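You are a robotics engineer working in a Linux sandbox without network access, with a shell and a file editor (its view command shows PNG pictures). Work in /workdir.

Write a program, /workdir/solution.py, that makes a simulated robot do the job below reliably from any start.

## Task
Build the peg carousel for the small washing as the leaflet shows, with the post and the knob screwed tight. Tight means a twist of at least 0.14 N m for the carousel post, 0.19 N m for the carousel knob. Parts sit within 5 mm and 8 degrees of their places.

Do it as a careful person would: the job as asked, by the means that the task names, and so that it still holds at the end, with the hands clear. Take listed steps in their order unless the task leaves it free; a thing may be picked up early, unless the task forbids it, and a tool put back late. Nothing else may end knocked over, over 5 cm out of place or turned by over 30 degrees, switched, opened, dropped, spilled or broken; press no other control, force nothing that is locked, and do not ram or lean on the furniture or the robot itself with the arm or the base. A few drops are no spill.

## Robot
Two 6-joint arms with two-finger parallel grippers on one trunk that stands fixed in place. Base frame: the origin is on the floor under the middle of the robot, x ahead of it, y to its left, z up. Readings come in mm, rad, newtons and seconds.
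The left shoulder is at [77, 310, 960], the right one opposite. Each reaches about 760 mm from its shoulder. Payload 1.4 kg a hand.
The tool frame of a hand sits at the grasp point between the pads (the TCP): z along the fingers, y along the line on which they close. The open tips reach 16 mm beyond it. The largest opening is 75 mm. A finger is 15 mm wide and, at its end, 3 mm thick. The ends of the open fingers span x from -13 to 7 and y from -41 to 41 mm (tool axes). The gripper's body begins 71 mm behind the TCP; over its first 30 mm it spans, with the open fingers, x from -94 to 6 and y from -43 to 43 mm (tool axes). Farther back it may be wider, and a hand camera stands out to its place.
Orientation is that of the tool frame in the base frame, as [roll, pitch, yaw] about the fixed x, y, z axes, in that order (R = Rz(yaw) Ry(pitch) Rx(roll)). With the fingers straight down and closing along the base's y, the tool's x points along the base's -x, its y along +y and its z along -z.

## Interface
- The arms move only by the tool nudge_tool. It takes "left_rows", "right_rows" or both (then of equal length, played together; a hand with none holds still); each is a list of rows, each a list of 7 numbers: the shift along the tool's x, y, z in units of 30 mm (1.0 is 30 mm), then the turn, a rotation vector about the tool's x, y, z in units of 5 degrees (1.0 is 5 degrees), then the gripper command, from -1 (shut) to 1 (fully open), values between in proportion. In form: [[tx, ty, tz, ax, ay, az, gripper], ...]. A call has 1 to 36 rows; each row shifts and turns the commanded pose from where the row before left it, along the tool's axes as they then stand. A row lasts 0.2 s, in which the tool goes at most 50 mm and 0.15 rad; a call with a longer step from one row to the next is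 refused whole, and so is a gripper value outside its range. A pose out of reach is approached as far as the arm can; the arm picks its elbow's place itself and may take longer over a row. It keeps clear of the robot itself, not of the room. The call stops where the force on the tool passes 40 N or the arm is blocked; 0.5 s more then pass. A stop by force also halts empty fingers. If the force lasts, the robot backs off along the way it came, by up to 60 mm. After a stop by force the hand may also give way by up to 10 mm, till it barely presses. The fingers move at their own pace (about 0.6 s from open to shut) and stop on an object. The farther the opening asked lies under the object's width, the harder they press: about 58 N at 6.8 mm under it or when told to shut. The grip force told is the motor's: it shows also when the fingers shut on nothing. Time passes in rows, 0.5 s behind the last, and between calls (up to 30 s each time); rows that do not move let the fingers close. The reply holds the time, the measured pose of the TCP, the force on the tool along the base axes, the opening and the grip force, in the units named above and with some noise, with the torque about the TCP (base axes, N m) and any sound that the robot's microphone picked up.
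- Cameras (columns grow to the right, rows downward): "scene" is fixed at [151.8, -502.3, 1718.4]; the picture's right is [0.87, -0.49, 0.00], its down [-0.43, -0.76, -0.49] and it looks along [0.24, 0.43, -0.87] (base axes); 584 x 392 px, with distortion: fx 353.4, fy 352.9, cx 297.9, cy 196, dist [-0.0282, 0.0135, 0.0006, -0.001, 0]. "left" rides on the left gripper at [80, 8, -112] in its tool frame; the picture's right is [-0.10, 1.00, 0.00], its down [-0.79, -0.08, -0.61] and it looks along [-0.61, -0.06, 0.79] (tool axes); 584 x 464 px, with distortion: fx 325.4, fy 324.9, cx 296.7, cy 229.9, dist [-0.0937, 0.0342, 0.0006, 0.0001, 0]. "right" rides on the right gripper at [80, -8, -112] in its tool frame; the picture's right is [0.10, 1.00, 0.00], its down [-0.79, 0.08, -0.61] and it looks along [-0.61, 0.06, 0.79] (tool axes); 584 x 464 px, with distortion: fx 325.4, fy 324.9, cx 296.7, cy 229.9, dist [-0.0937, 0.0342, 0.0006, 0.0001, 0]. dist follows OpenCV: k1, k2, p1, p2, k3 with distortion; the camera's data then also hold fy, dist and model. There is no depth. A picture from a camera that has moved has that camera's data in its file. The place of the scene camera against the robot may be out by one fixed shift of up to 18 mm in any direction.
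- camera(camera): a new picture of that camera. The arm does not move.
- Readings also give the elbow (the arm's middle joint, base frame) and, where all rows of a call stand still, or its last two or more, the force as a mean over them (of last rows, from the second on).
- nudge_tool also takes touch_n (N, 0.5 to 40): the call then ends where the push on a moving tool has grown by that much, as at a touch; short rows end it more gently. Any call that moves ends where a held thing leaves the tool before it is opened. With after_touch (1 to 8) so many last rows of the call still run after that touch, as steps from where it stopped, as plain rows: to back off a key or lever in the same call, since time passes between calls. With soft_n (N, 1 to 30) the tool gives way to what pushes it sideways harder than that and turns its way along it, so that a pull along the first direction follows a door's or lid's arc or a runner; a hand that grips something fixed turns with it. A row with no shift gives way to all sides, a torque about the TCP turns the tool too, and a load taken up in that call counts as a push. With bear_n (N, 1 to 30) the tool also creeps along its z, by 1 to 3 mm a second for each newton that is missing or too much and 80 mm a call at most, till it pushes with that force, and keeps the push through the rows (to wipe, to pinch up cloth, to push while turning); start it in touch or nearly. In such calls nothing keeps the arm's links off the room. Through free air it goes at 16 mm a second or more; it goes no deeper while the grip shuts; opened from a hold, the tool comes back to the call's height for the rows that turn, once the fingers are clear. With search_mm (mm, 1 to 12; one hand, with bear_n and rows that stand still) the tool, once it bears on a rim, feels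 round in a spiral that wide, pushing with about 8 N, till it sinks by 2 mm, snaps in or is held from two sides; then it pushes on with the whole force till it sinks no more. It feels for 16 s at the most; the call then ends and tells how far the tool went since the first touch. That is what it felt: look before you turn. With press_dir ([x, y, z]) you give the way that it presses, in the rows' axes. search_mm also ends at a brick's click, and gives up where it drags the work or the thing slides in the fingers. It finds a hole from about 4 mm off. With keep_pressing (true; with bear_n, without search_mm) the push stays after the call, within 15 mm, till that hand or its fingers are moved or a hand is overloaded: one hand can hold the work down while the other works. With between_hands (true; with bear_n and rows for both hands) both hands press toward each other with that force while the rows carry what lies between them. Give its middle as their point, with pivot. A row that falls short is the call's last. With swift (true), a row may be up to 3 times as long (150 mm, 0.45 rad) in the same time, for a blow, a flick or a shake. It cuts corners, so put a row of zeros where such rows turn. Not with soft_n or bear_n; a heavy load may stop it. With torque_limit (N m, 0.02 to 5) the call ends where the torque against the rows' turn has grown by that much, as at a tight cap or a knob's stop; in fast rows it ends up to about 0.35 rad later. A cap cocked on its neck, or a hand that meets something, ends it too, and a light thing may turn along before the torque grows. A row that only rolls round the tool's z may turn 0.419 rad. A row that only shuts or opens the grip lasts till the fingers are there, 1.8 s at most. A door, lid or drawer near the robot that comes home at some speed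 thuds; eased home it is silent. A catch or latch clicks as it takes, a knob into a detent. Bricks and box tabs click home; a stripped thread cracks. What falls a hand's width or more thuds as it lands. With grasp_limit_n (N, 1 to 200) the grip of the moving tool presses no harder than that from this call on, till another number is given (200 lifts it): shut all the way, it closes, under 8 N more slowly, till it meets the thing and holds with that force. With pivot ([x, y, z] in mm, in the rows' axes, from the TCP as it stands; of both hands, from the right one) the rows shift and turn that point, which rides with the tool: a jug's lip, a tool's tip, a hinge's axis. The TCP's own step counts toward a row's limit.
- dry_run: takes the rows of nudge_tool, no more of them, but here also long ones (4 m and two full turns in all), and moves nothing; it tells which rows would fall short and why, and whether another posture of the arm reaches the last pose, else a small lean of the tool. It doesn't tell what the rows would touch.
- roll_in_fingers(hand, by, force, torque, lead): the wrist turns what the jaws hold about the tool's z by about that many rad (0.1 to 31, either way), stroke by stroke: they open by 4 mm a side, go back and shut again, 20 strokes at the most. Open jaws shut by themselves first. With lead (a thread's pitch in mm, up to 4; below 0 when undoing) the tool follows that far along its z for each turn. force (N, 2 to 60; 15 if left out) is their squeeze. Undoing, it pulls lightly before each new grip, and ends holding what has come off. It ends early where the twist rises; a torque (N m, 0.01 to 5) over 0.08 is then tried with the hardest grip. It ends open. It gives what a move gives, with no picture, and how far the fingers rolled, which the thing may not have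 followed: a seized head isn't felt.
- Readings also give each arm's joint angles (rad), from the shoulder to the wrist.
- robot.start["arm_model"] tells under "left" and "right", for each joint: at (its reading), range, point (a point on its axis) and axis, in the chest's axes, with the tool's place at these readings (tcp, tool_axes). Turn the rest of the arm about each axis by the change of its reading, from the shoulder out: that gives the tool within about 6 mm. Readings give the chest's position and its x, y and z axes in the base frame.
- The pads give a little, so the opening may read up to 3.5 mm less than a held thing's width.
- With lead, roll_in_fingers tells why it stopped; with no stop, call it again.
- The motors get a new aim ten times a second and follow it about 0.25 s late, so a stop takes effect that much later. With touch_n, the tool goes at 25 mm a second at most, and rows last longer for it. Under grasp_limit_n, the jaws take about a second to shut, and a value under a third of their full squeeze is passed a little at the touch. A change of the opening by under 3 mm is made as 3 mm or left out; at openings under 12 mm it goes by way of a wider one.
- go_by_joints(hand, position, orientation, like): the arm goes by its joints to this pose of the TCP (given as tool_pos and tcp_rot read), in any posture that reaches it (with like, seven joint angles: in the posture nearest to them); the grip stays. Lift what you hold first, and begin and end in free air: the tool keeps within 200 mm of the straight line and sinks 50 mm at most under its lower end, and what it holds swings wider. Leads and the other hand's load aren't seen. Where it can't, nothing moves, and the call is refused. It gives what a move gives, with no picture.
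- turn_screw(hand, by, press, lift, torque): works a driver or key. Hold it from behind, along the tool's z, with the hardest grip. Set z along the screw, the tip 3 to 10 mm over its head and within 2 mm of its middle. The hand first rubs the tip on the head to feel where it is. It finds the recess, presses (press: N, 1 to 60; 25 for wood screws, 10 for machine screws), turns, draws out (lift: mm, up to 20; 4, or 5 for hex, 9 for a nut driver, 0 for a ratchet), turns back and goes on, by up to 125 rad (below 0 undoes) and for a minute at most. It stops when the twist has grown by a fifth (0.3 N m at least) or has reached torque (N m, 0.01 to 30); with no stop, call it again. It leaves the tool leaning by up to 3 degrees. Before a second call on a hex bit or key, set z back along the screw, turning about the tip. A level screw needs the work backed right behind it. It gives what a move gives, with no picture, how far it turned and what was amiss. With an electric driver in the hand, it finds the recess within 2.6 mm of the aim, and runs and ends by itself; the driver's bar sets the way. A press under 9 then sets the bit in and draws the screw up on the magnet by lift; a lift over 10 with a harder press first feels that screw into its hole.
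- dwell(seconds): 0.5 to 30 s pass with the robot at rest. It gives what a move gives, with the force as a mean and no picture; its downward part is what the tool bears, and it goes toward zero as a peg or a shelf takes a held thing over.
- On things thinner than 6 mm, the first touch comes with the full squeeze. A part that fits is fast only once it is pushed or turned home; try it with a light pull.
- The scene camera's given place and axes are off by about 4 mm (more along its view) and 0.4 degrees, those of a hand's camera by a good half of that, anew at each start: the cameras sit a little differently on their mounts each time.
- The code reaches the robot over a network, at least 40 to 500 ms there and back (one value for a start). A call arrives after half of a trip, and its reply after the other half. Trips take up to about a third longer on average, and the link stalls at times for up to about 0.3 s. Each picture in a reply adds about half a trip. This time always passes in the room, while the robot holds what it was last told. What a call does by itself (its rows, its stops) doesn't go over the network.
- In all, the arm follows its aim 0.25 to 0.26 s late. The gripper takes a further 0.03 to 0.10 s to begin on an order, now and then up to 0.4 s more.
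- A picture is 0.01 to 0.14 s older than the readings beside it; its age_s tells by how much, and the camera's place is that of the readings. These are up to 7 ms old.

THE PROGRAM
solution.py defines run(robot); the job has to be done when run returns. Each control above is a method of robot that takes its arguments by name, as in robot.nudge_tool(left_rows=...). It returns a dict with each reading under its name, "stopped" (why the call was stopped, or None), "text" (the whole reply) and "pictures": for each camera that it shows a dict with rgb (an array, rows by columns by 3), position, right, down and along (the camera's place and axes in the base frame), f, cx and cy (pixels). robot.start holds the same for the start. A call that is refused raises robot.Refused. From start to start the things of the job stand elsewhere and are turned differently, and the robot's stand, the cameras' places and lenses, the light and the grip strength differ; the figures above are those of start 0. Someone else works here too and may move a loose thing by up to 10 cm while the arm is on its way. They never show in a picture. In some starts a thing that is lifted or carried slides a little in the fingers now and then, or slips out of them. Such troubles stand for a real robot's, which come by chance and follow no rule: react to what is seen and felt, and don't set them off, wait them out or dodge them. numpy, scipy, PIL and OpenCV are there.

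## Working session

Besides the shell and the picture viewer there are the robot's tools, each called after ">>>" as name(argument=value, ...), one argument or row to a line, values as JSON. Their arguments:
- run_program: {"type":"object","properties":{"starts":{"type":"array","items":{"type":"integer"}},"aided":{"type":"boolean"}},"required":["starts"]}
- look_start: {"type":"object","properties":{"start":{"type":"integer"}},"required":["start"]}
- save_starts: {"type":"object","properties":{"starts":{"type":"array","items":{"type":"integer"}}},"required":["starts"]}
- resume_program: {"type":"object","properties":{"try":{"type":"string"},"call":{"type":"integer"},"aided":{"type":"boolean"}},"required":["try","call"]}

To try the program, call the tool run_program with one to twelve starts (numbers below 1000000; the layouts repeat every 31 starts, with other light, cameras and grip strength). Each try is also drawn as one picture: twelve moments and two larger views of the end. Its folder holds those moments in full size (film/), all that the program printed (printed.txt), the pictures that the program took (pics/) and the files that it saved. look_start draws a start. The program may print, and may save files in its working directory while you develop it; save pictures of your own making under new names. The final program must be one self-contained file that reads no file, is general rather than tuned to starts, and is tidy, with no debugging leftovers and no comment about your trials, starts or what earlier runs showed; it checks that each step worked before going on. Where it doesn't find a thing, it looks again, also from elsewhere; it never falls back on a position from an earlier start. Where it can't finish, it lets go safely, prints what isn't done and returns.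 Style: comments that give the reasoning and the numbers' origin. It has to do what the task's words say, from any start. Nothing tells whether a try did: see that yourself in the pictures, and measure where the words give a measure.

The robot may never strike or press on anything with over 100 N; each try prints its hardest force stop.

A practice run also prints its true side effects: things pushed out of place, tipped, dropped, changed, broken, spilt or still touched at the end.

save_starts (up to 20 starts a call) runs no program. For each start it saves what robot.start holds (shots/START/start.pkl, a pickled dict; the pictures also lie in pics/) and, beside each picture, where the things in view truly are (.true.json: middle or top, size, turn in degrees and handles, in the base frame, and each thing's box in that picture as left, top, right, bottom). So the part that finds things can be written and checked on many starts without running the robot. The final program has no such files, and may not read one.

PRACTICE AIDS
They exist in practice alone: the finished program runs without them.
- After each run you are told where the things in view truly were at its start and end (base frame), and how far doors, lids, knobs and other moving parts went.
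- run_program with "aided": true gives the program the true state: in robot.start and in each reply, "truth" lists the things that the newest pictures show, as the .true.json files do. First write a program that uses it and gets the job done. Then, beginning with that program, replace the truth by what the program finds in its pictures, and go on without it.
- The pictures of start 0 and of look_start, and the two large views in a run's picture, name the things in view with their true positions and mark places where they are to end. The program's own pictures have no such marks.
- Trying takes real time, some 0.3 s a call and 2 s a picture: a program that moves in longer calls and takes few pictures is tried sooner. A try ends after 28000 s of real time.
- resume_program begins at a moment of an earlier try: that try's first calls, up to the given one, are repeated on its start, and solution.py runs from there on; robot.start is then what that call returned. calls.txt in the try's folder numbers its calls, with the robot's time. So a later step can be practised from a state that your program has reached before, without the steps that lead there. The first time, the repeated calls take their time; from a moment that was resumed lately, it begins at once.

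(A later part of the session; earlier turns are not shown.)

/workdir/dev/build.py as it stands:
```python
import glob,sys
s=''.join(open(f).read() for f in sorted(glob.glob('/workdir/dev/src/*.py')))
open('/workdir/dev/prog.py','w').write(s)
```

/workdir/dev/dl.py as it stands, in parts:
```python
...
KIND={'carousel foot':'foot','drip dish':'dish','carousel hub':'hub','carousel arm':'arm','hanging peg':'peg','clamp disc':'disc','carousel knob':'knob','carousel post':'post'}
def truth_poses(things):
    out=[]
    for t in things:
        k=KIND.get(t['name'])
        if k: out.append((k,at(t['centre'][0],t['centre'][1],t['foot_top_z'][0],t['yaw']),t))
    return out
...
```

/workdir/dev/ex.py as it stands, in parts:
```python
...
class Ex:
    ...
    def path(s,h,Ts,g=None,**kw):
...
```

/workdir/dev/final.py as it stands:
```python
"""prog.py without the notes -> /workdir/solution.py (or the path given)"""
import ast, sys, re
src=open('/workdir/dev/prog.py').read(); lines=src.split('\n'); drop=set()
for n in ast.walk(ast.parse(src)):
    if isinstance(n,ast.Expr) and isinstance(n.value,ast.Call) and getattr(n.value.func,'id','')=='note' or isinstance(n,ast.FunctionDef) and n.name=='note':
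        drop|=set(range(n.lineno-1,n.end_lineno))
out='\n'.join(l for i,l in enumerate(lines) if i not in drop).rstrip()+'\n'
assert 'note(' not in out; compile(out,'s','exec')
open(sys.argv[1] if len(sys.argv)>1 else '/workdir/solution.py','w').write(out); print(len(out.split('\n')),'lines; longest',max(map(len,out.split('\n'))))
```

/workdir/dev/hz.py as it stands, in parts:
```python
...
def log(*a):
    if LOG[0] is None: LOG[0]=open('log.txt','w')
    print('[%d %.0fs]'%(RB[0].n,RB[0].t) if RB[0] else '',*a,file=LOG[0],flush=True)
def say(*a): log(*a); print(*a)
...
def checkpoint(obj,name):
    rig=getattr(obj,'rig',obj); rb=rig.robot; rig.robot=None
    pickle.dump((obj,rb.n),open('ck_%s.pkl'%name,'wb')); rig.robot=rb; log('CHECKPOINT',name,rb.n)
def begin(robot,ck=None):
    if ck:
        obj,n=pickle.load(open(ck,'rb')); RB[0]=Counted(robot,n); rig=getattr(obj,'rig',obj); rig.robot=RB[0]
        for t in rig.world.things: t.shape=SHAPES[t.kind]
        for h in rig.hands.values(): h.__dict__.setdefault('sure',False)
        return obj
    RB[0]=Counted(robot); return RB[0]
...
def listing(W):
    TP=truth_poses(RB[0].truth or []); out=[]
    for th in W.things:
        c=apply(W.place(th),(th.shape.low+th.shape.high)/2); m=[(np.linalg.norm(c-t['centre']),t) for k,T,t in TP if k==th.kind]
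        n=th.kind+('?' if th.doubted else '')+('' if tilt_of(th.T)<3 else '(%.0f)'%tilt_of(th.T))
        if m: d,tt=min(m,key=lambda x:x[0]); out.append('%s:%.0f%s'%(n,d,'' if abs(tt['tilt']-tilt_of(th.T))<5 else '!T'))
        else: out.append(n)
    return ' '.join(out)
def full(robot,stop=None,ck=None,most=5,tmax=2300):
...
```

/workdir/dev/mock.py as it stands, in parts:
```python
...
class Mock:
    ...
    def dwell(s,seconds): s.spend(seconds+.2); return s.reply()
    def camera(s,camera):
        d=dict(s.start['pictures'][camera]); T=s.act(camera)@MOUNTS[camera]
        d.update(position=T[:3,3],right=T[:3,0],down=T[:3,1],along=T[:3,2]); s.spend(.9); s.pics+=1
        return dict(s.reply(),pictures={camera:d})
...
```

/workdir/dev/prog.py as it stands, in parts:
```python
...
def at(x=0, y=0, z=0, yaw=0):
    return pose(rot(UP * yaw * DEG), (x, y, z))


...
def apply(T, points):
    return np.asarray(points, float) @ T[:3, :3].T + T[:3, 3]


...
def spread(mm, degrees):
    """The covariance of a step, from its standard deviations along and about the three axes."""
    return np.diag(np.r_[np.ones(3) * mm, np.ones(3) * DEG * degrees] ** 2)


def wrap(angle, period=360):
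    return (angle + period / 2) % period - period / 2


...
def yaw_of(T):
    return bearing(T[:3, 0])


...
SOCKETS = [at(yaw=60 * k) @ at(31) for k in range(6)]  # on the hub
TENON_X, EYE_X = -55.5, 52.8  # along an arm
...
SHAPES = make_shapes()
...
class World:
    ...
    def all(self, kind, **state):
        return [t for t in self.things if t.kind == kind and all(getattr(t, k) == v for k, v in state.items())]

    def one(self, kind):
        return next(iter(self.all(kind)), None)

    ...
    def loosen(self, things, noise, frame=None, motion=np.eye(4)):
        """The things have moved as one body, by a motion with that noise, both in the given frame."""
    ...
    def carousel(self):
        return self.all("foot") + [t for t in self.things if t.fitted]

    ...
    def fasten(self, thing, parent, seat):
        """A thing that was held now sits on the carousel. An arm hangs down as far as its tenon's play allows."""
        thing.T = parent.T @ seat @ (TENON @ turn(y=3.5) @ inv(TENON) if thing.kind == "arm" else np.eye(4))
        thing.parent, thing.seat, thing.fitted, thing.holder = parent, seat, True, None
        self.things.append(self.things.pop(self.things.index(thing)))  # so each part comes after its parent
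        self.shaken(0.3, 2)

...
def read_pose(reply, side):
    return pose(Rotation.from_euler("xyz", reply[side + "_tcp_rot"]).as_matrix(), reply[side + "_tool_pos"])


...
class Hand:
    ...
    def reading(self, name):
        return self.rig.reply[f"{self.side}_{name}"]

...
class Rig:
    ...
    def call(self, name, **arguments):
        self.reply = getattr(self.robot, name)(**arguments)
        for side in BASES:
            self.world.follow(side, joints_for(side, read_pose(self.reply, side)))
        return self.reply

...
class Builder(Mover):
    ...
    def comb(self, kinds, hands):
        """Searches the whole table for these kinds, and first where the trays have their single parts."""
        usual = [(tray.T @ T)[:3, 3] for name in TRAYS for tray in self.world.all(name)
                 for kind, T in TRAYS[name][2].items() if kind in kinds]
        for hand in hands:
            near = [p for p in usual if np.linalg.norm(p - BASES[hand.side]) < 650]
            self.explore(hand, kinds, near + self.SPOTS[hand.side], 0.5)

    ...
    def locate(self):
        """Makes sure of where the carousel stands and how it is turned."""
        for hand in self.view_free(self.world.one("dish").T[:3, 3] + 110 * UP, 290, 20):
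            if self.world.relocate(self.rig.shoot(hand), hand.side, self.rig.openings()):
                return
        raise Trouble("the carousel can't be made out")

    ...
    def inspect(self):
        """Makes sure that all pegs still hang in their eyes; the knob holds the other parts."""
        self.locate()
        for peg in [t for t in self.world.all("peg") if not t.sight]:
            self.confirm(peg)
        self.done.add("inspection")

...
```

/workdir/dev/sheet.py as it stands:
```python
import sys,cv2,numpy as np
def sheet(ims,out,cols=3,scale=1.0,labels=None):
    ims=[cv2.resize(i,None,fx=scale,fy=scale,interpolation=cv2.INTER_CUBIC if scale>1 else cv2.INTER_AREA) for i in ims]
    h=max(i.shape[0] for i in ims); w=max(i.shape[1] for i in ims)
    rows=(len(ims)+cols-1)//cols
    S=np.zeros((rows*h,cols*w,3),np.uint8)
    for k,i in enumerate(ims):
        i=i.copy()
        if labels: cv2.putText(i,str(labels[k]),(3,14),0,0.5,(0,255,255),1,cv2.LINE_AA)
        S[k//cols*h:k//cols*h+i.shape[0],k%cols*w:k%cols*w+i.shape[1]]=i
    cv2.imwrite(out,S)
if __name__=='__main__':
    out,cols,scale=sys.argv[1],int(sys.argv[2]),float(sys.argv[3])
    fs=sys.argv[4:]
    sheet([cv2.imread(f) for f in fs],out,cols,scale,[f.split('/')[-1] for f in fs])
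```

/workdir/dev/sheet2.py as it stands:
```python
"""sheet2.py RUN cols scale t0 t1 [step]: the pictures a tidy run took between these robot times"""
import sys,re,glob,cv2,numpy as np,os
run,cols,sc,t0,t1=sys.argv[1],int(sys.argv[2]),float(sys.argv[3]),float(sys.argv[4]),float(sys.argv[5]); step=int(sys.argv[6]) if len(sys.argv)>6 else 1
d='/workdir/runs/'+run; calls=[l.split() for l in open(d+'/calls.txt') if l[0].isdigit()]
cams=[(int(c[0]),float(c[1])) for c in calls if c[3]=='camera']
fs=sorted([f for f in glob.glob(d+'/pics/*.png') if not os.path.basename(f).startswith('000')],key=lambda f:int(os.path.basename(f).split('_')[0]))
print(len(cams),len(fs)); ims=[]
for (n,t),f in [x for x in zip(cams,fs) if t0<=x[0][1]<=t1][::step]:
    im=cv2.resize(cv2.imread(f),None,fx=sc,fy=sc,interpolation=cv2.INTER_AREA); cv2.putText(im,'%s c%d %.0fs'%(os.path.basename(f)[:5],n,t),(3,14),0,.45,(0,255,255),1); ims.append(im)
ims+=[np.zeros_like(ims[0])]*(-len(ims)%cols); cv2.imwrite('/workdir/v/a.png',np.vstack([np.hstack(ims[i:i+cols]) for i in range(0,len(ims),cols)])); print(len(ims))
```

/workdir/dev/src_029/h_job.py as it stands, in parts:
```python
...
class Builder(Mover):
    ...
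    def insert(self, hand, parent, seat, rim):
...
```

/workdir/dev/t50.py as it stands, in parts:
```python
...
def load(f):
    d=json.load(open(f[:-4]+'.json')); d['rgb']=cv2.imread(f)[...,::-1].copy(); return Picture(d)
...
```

View /workdir/v/a.png

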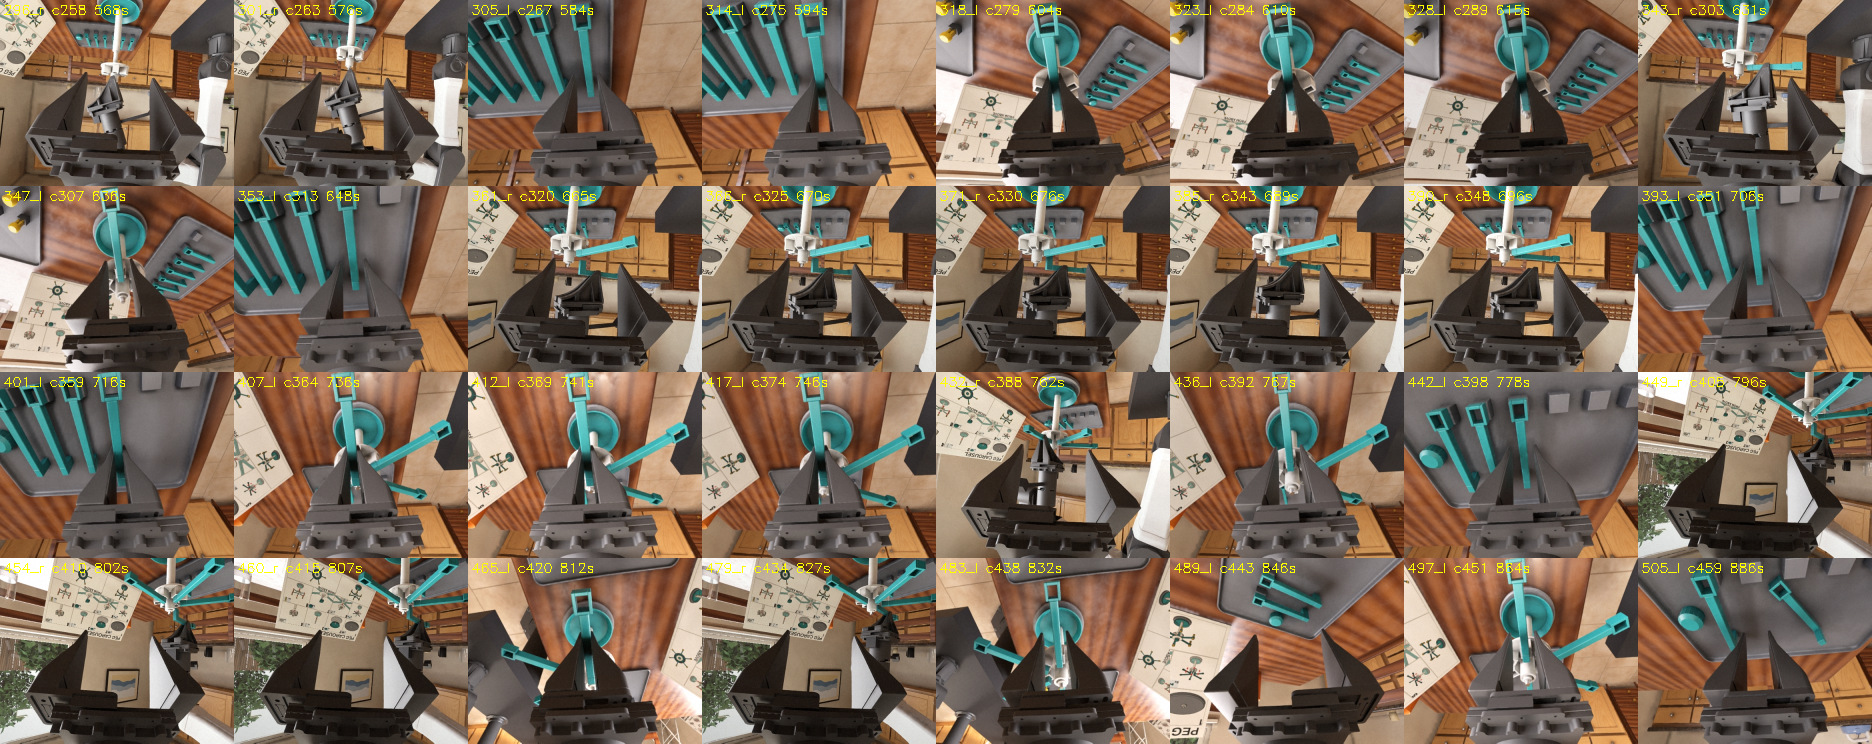

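```bash
cd /workdir/dev; cat >> hz.py <<'E'
def adopt(robot):
    """state of a harness checkpoint, brought in line with the truth of a resumed tidy try"""
    truth=robot.camera(camera='scene')['truth']; robot.dwell(seconds=0.5)
    pegx=min(t['centre'][0] for t in truth if t['name']=='hanging peg')
    start=300 if pegx<340 else 326
    M=begin(robot,'/workdir/runs/042_start%d/ck_03.pkl'%start); W=M.world; rig=M.rig
    rig.call('dwell',seconds=0.5)
    for h in M.hands.values(): h.command,h.sure,h.asked=read_pose(rig.reply,h.side),False,h.reading('opening')
    TP=truth_poses(truth); get=lambda k:[t for kk,T,t in TP if kk==k]
    d=W.one('disc'); shift=(apply(d.T,(d.shape.low+d.shape.high)/2)-get('disc')[0]['centre'])*[1,1,0]
    foot=W.one('foot'); c=np.array((get('dish') or get('hub'))[0]['centre'])+shift
    W.loosen(W.carousel(),spread([3,3,0],0),at(*foot.T[:3,3]),at(*(c-W.one('dish').T[:3,3])[:2]))
    hub=W.one('hub'); up=[t for t in get('arm') if t['centre'][2]>900]
    W.loosen([hub],spread(0,[0,0,2]),at(*hub.T[:3,3]),at(yaw=wrap(up[0]['yaw']-yaw_of(hub.T),60)))
    for t,arm in zip(up,sorted(W.all('arm'),key=lambda a:a.T[0,3])):
        seat=min((T@at(-TENON_X,0,4) for T in SOCKETS),key=lambda T:np.linalg.norm((hub.T@T)[:2,3]-(t['centre']+shift)[:2]))
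        W.fasten(arm,hub,seat)
    say('adopted',start,len(up),shift.round(),[(t['centre'],t['tilt'],t['yaw']) for t in get('arm') if t['centre'][2]<900])
    M.locate(); log(listing(W)); checkpoint(M,'adopted')
    return 'ck_adopted.pkl'
E
cat > /workdir/solution.py <<'E'
import sys; sys.path.insert(0,'/workdir/dev')
from hz import *
def run(robot): full(robot,stop='disc',ck=adopt(robot),most=7,tmax=1500)
E
python3 -c "
from hz import *
import inspect; print(inspect.signature(wrap)); print(KIND)"
```

```text
(angle, period=360)
{'carousel foot': 'foot', 'drip dish': 'dish', 'carousel hub': 'hub', 'carousel arm': 'arm', 'hanging peg': 'peg', 'clamp disc': 'disc', 'carousel knob': 'knob', 'carousel post': 'post'}
```

>>> resume_program(
  try="041_start326",
  call=410,
  aided=true,
)

```text
start 326: the program ran to its end; ended at 1151 s after 261 calls; force stops 0; side effects: none; picture: runs/043_start326/film.png
truly, at the start (base frame, mm): carousel foot middle [561.0, 277.0, 771.0], turned -60.0 degrees; drip dish middle [582.0, -11.0, 772.0], turned -87.0 degrees; carousel hub middle [390.0, -128.0, 785.0], turned -87.0 degrees; carousel arm middle [352.0, 591.0, 778.0], turned -94.0 degrees; hanging peg middle [357.0, 33.0, 793.0], turned -87.0 degrees; carousel arm middle [396.0, 588.0, 778.0], turned -94.0 degrees; hanging peg middle [360.0, -28.0, 793.0], turned -87.0 degrees; carousel arm middle [440.0, 585.0, 778.0], turned -94.0 degrees; hanging peg middle [419.0, 36.0, 793.0], turned -87.0 degrees; carousel arm middle [484.0, 582.0, 778.0], turned -94.0 degrees; hanging peg middle [422.0, -26.0, 793.0], turned -87.0 degrees; carousel arm middle [528.0, 579.0, 778.0], turned -94.0 degrees; hanging peg middle [481.0, 39.0, 793.0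], turned -87.0 degrees; carousel arm middle [571.0, 576.0, 778.0], turned -94.0 degrees; hanging peg middle [460.0, -19.0, 793.0], turned -165.0 degrees; clamp disc middle [505.0, -123.0, 768.0], turned -87.0 degrees
truly, at the end (base frame, mm): carousel foot middle [385.0, 285.0, 771.0], turned -67.0 degrees; drip dish middle [386.0, 284.0, 786.0], turned -87.0 degrees; carousel hub middle [386.0, 285.0, 953.0], turned -136.0 degrees; carousel arm middle [365.0, 369.0, 948.0], turned 104.0 degrees; hanging peg middle [357.0, 33.0, 793.0], turned -87.0 degrees; carousel arm middle [448.0, 345.0, 948.0], turned 44.0 degrees; hanging peg middle [360.0, -28.0, 793.0], turned -87.0 degrees; carousel arm middle [323.0, 225.0, 948.0], turned -136.0 degrees; hanging peg middle [419.0, 36.0, 793.0], turned -87.0 degrees; carousel arm middle [468.0, 260.0, 948.0], turned -16.0 degrees; hanging peg middle [422.0, -26.0, 793.0], turned -87.0 degrees; carousel arm middle [405.0, 200.0, 948.0], turned -76.0 degrees; hanging peg middle [481.0, 39.0, 793.0], turned -87.0 degrees; carousel arm middle [302.0, 309.0, 948.0], turned 164.0 degrees; hanging peg middle [460.0, -19.0, 793.0], turned -165.0 degrees; clamp disc middle [505.0, -123.0, 768.0], turned -87.0 degrees
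adopted 326 2 [-15. -11.  -0.] [([384.0, 597.0, 778.0], 180, -60.0), ([484.0, 582.0, 778.0], 0, -94.0), ([528.0, 579.0, 778.0], 0, -94.0), ([571.0, 576.0, 778.0], 0, -94.0)]
fitting the arm: the arm isn't where it was
EXC prog.Trouble: stop
Not done: fitting the disc and all after it.
584s real, 1151s robot, fitted 9
```

```bash
cd /workdir; grep -n "TROUBLE\|=====\|relay\|plan\|in hand\|TEXT" runs/043_start326/log.txt | cut -c1-150 | head -30
```

```text
10:[352 796s] ===== fitting the arm
11:[352 796s] plan 55.32 ('left', 'arm', 'grasp', -3.0, 'spin', 0) 2
13:[355 817s] TROUBLE the arm isn't where it was
15:[357 820s] ===== fitting the arm
19:[360 824s] plan inf None 0
20:[360 824s] plan inf None 80
21:[360 824s] plan inf None 73
22:[360 824s] plan inf None 78
23:[360 824s] plan inf None 38
24:[360 824s] plan inf None 78
25:[360 824s] plan inf None 42
26:[360 824s] plan inf None 58
27:[360 824s] plan inf None 66
28:[360 824s] plan inf None 66
29:[360 824s] plan inf None 53
30:[360 824s] plan inf None 50
31:[360 824s] plan inf None 111
32:[360 824s] plan inf None 52
33:[360 824s] plan inf None 52
34:[360 824s] plan inf None 107
35:[360 824s] plan inf None 95
36:[360 824s] plan inf None 111
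37:[360 824s] plan inf None 111
38:[360 824s] plan inf None 111
39:[360 824s] plan inf None 91
40:[360 824s] plan inf None 87
41:[360 824s] plan inf None 56
42:[360 824s] plan inf None 43
43:[360 824s] plan inf None 46
44:[360 824s] plan inf None 20
```

>>> resume_program(
  try="041_start300",
  call=459,
  aided=true,
)

```text
start 300: the program ran to its end; ended at 1191 s after 159 calls; force stops 1, the hardest at 40 N; side effects: none; picture: runs/044_start300/film.png
truly, at the start (base frame, mm): carousel foot middle [450.0, 335.0, 771.0], turned 19.0 degrees; drip dish middle [539.0, 35.0, 772.0], turned -91.0 degrees; carousel hub middle [340.0, -71.0, 785.0], turned -91.0 degrees; carousel arm middle [307.0, 594.0, 778.0], turned -89.0 degrees; hanging peg middle [318.0, 93.0, 793.0], turned -91.0 degrees; carousel arm middle [351.0, 595.0, 778.0], turned -89.0 degrees; hanging peg middle [317.0, 31.0, 793.0], turned -91.0 degrees; carousel arm middle [395.0, 596.0, 778.0], turned -89.0 degrees; hanging peg middle [380.0, 92.0, 793.0], turned -91.0 degrees; carousel arm middle [439.0, 597.0, 778.0], turned -89.0 degrees; hanging peg middle [379.0, 30.0, 793.0], turned -91.0 degrees; carousel arm middle [483.0, 598.0, 778.0], turned -89.0 degrees; hanging peg middle [442.0, 91.0, 793.0], turned -91.0 degrees; carousel arm middle [527.0, 599.0, 778.0], turned -89.0 degrees; hanging peg middle [441.0, 29.0, 793.0], turned -91.0 degrees; clamp disc middle [455.0, -72.0, 768.0], turned -91.0 degrees
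truly, at the end (base frame, mm): carousel foot middle [389.0, 339.0, 771.0], turned 13.0 degrees; drip dish middle [390.0, 338.0, 786.0], turned -62.0 degrees; carousel hub middle [390.0, 339.0, 953.0], turned 143.0 degrees; carousel arm middle [469.0, 373.0, 948.0], turned 23.0 degrees; carousel arm middle [459.0, 287.0, 948.0], turned -37.0 degrees; carousel arm middle [400.0, 425.0, 948.0], turned 83.0 degrees; hanging peg middle [380.0, 92.0, 793.0], turned -91.0 degrees; carousel arm middle [379.0, 253.0, 948.0], turned -97.0 degrees; carousel arm middle [321.0, 391.0, 948.0], turned 143.0 degrees; hanging peg middle [442.0, 91.0, 793.0], turned -91.0 degrees; carousel arm middle [310.0, 304.0, 948.0], turned -157.0 degrees; clamp disc middle [455.0, -72.0, 768.0], turned -91.0 degrees; carousel post middle [389.0, 339.0, 885.0], turned -33.0 degrees; carousel knob middle [577.0, 605.0, 771.0], turned -89.0 degrees; carousel arm tray middle [442.0, 602.0, 768.0], turned -89.0 degrees
adopted 300 4 [ 0. -1. -0.] [([419.0, 612.0, 778.0], 180, -50.0), ([527.0, 599.0, 778.0], 0, -89.0)]
fitting the arm: the arm isn't where it was
EXC prog.Trouble: stop
Not done: fitting the disc and all after it.
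521s real, 1191s robot, fitted 9
```

```bash
cd /workdir; for r in 043_start326 044_start300; do grep "TROUBLE\|=====\|relay\|plan [0-9]\|in hand\|TEXT" runs/$r/log.txt | cut -c1-130 | head -24; echo; done; grep -v "camera\|nudge_tool$\|go_by_joints$" runs/041_start300/calls.txt | head; cd dev; python3 sheet2.py 041_start300 6 0.5 490 570 1
```

```text
[352 796s] ===== fitting the arm
[352 796s] plan 55.32 ('left', 'arm', 'grasp', -3.0, 'spin', 0) 2
[355 817s] TROUBLE the arm isn't where it was
[357 820s] ===== fitting the arm
[360 824s] plan 61.16 ('left', 'arm', 'grasp', 40, 'spin', 0) 2
[360 824s] plan 55.78 ('left', 'arm', 'grasp', 40, 'spin', 0) 6
[360 824s] plan 246.13 ('left', 'arm', 'grasp', 30, 'spin', 100) 8
[360 824s] relay [388.48 423.48 761.8 ]
[371 851s] in hand [ 0.01  0.66 -0.24  0.54 -0.43 -0.37]
[385 873s] plan 236.93 ('left', 'arm', 'grasp', 30, 'spin', 100) 3
[398 897s] plan 108.31 ('left', 'arm', 'grasp', 0, 'spin', 0) 2
[409 912s] in hand [-0.39  2.44 -0.05  0.47 -0.22 -2.38]
[450 956s] ===== fitting the arm
[450 956s] plan 32.06 ('left', 'arm', 'grasp', 17.0, 'spin', 0) 2
[460 971s] in hand [-0.23 -0.71 -0.63 -1.3  -0.09  0.16]
[496 1008s] ===== fitting the arm
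[496 1008s] plan 69.74 ('left', 'arm', 'grasp', 22.0, 'spin', 0) 2
[506 1022s] in hand [-0.18 -0.48  0.9  -0.85 -0.3   0.3 ]
[539 1058s] ===== fitting the arm
[539 1058s] plan 129.35 ('left', 'arm', 'grasp', 37.0, 'spin', 160) 3
[553 1087s] plan 67.91 ('left', 'arm', 'grasp', 37.0, 'spin', 0) 2
[563 1100s] in hand [-0.86 -0.42 -2.86 -0.57 -0.12  0.03]

[286 890s] TEXT ['stops so far: 1, the hardest at 40 N'] 
[287 891s] TEXT ['stops so far: 1, the hardest at 40 N'] 
[288 897s] TEXT ['stops so far: 1, the hardest at 40 N'] 
[289 899s] TEXT ['stops so far: 1, the hardest at 40 N'] 
[290 886s] ===== fitting the arm
[290 886s] plan 40.6 ('left', 'arm', 'grasp', 17.0, 'spin', 0) 2
[291 901s] TEXT ['stops so far: 1, the hardest at 40 N'] 
[292 907s] TEXT ['stops so far: 1, the hardest at 40 N'] 
[293 907s] TROUBLE the arm isn't where it was
[294 915s] TEXT ['stops so far: 1, the hardest at 40 N'] 
[295 917s] TEXT ['stops so far: 1, the hardest at 40 N'] 
[296 917s] ===== fitting the arm
[297 923s] TEXT ['stops so far: 1, the hardest at 40 N'] 
[299 929s] TEXT ['stops so far: 1, the hardest at 40 N'] 
[300 929s] plan 94.13 ('left', 'arm', 'grasp', 30, 'spin', 0) 2
[300 929s] plan 92.6 ('right', 'arm', 'grasp', 10, 'spin', 0) 13
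[300 929s] relay [312.29 -50.36 767.8 ]
[301 938s] TEXT ['stops so far: 1, the hardest at 40 N'] 
[302 941s] TEXT ['stops so far: 1, the hardest at 40 N'] 
[304 943s] TEXT ['stops so far: 1, the hardest at 40 N'] 
[305 944s] TEXT ['stops so far: 1, the hardest at 40 N'] 
[306 946s] TEXT ['stops so far: 1, the hardest at 40 N'] 
[308 948s] TEXT ['stops so far: 1, the hardest at 40 N'] 
[309 949s] TEXT ['stops so far: 1, the hardest at 40 N'] 

34 146.1 s dwell
50 169.1 s dwell
62 191.2 s dwell
67 196.4 s dwell
72 201.6 s dwell
86 216.8 s dwell
98 244.2 s dwell
111 271.4 s dwell
118 283.4 s dwell
139 309.6 s dwell
179 179
18
```

View /workdir/v/a.png

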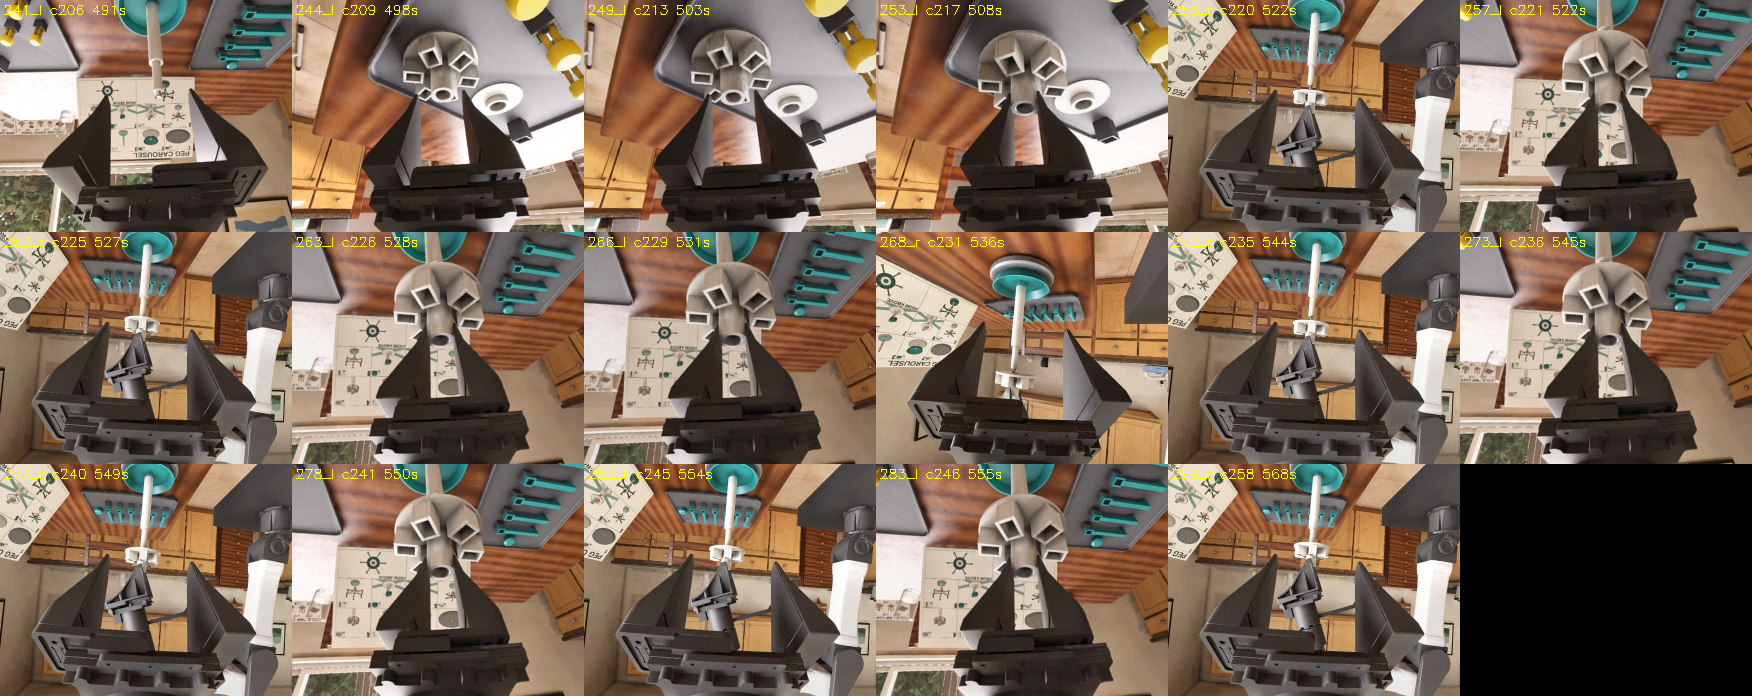

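```bash
cd /workdir/dev; export OMP_NUM_THREADS=1; python3 build.py; python3 final.py; cp /workdir/solution.py final_045.py; rm -rf src_045; cp -r src src_045; (python3 mock.py 22 > /tmp/m3.txt 2>&1 & python3 mock.py 29 > /tmp/m21.txt 2>&1; wait); for f in /tmp/m3.txt /tmp/m21.txt; do tail -n 3 $f; done
cat > t55.py <<'E'
from dl import *
M,n=pickle.load(open('/workdir/runs/042_start456/ck_02.pkl','rb')); W=M.world
for t in W.things: t.shape=SHAPES[t.kind]
M.scan=lambda hand,spot,*a: print(hand.side,np.round(spot),end='; ') or []
M.comb(['hub'],M.hands.values())
E
python3 t55.py | cut -c1-600; echo; grep -n "open(\|pickle\|import \|/workdir" /workdir/solution.py; grep -n -i "start [0-9]\|trial \|earlier run\|seen in run" /workdir/solution.py | head; sed -n 1,40p /workdir/solution.py
```

```text
2731 lines; longest 147
22 1655s robot 94s cpu 260 pics [] {}
29 1717s robot 89s cpu 265 pics [] {}
left [ 275. -193.  761.]; left [370 490]; left [500 490]; left [280 490]; left [400 620]; left [400 360]; left [460 220]; left [560 350]; left [540 630]; left [300 200]; left [250 620]; left [230 350]; right [ 275. -193.  761.]; right [ 370 -110]; right [480  20]; right [ 280 -110]; right [ 520 -130]; right [ 380 -240]; right [480 180]; right [300  20]; right [ 520 -260]; right [ 250 -240]; right [210 -60]; 

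8:import collections
9:import contextlib
10:import copy
11:import functools
12:import itertools
14:import cv2
15:import numpy as np
16:from scipy.sparse.csgraph import dijkstra
17:from scipy.spatial import ConvexHull
18:from scipy.spatial.distance import cdist
19:from scipy.spatial.transform import Rotation
"""Builds the peg carousel in the leaflet's order: dish, post, hub, arms, clamp disc, knob, pegs.

The fits leave 0.5 to 0.8 mm a side, while the hands lie some millimetres and degrees from where
they are read. So the edges of the parts' known shapes are fitted to every picture of the hand
cameras, and one Kalman filter holds the places of all parts together with the errors of both arms.
Lengths are in mm; angles are in degrees where a name or a comment doesn't say rad.
"""
import collections
import contextlib
import copy
import functools
import itertools

import cv2
import numpy as np
from scipy.sparse.csgraph import dijkstra
from scipy.spatial import ConvexHull
from scipy.spatial.distance import cdist
from scipy.spatial.transform import Rotation


class Trouble(Exception):
    """A step did not work out."""


class NoWay(Trouble):
    """A pose can't be reached by a clear way; nothing has moved."""


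# ------------------------------------------------------------------------------------- poses

UP = np.array([0.0, 0.0, 1.0])
DEG = np.pi / 180


def rot(v):
    return cv2.Rodrigues(np.array(v, float))[0]


def rotvec(R):
```

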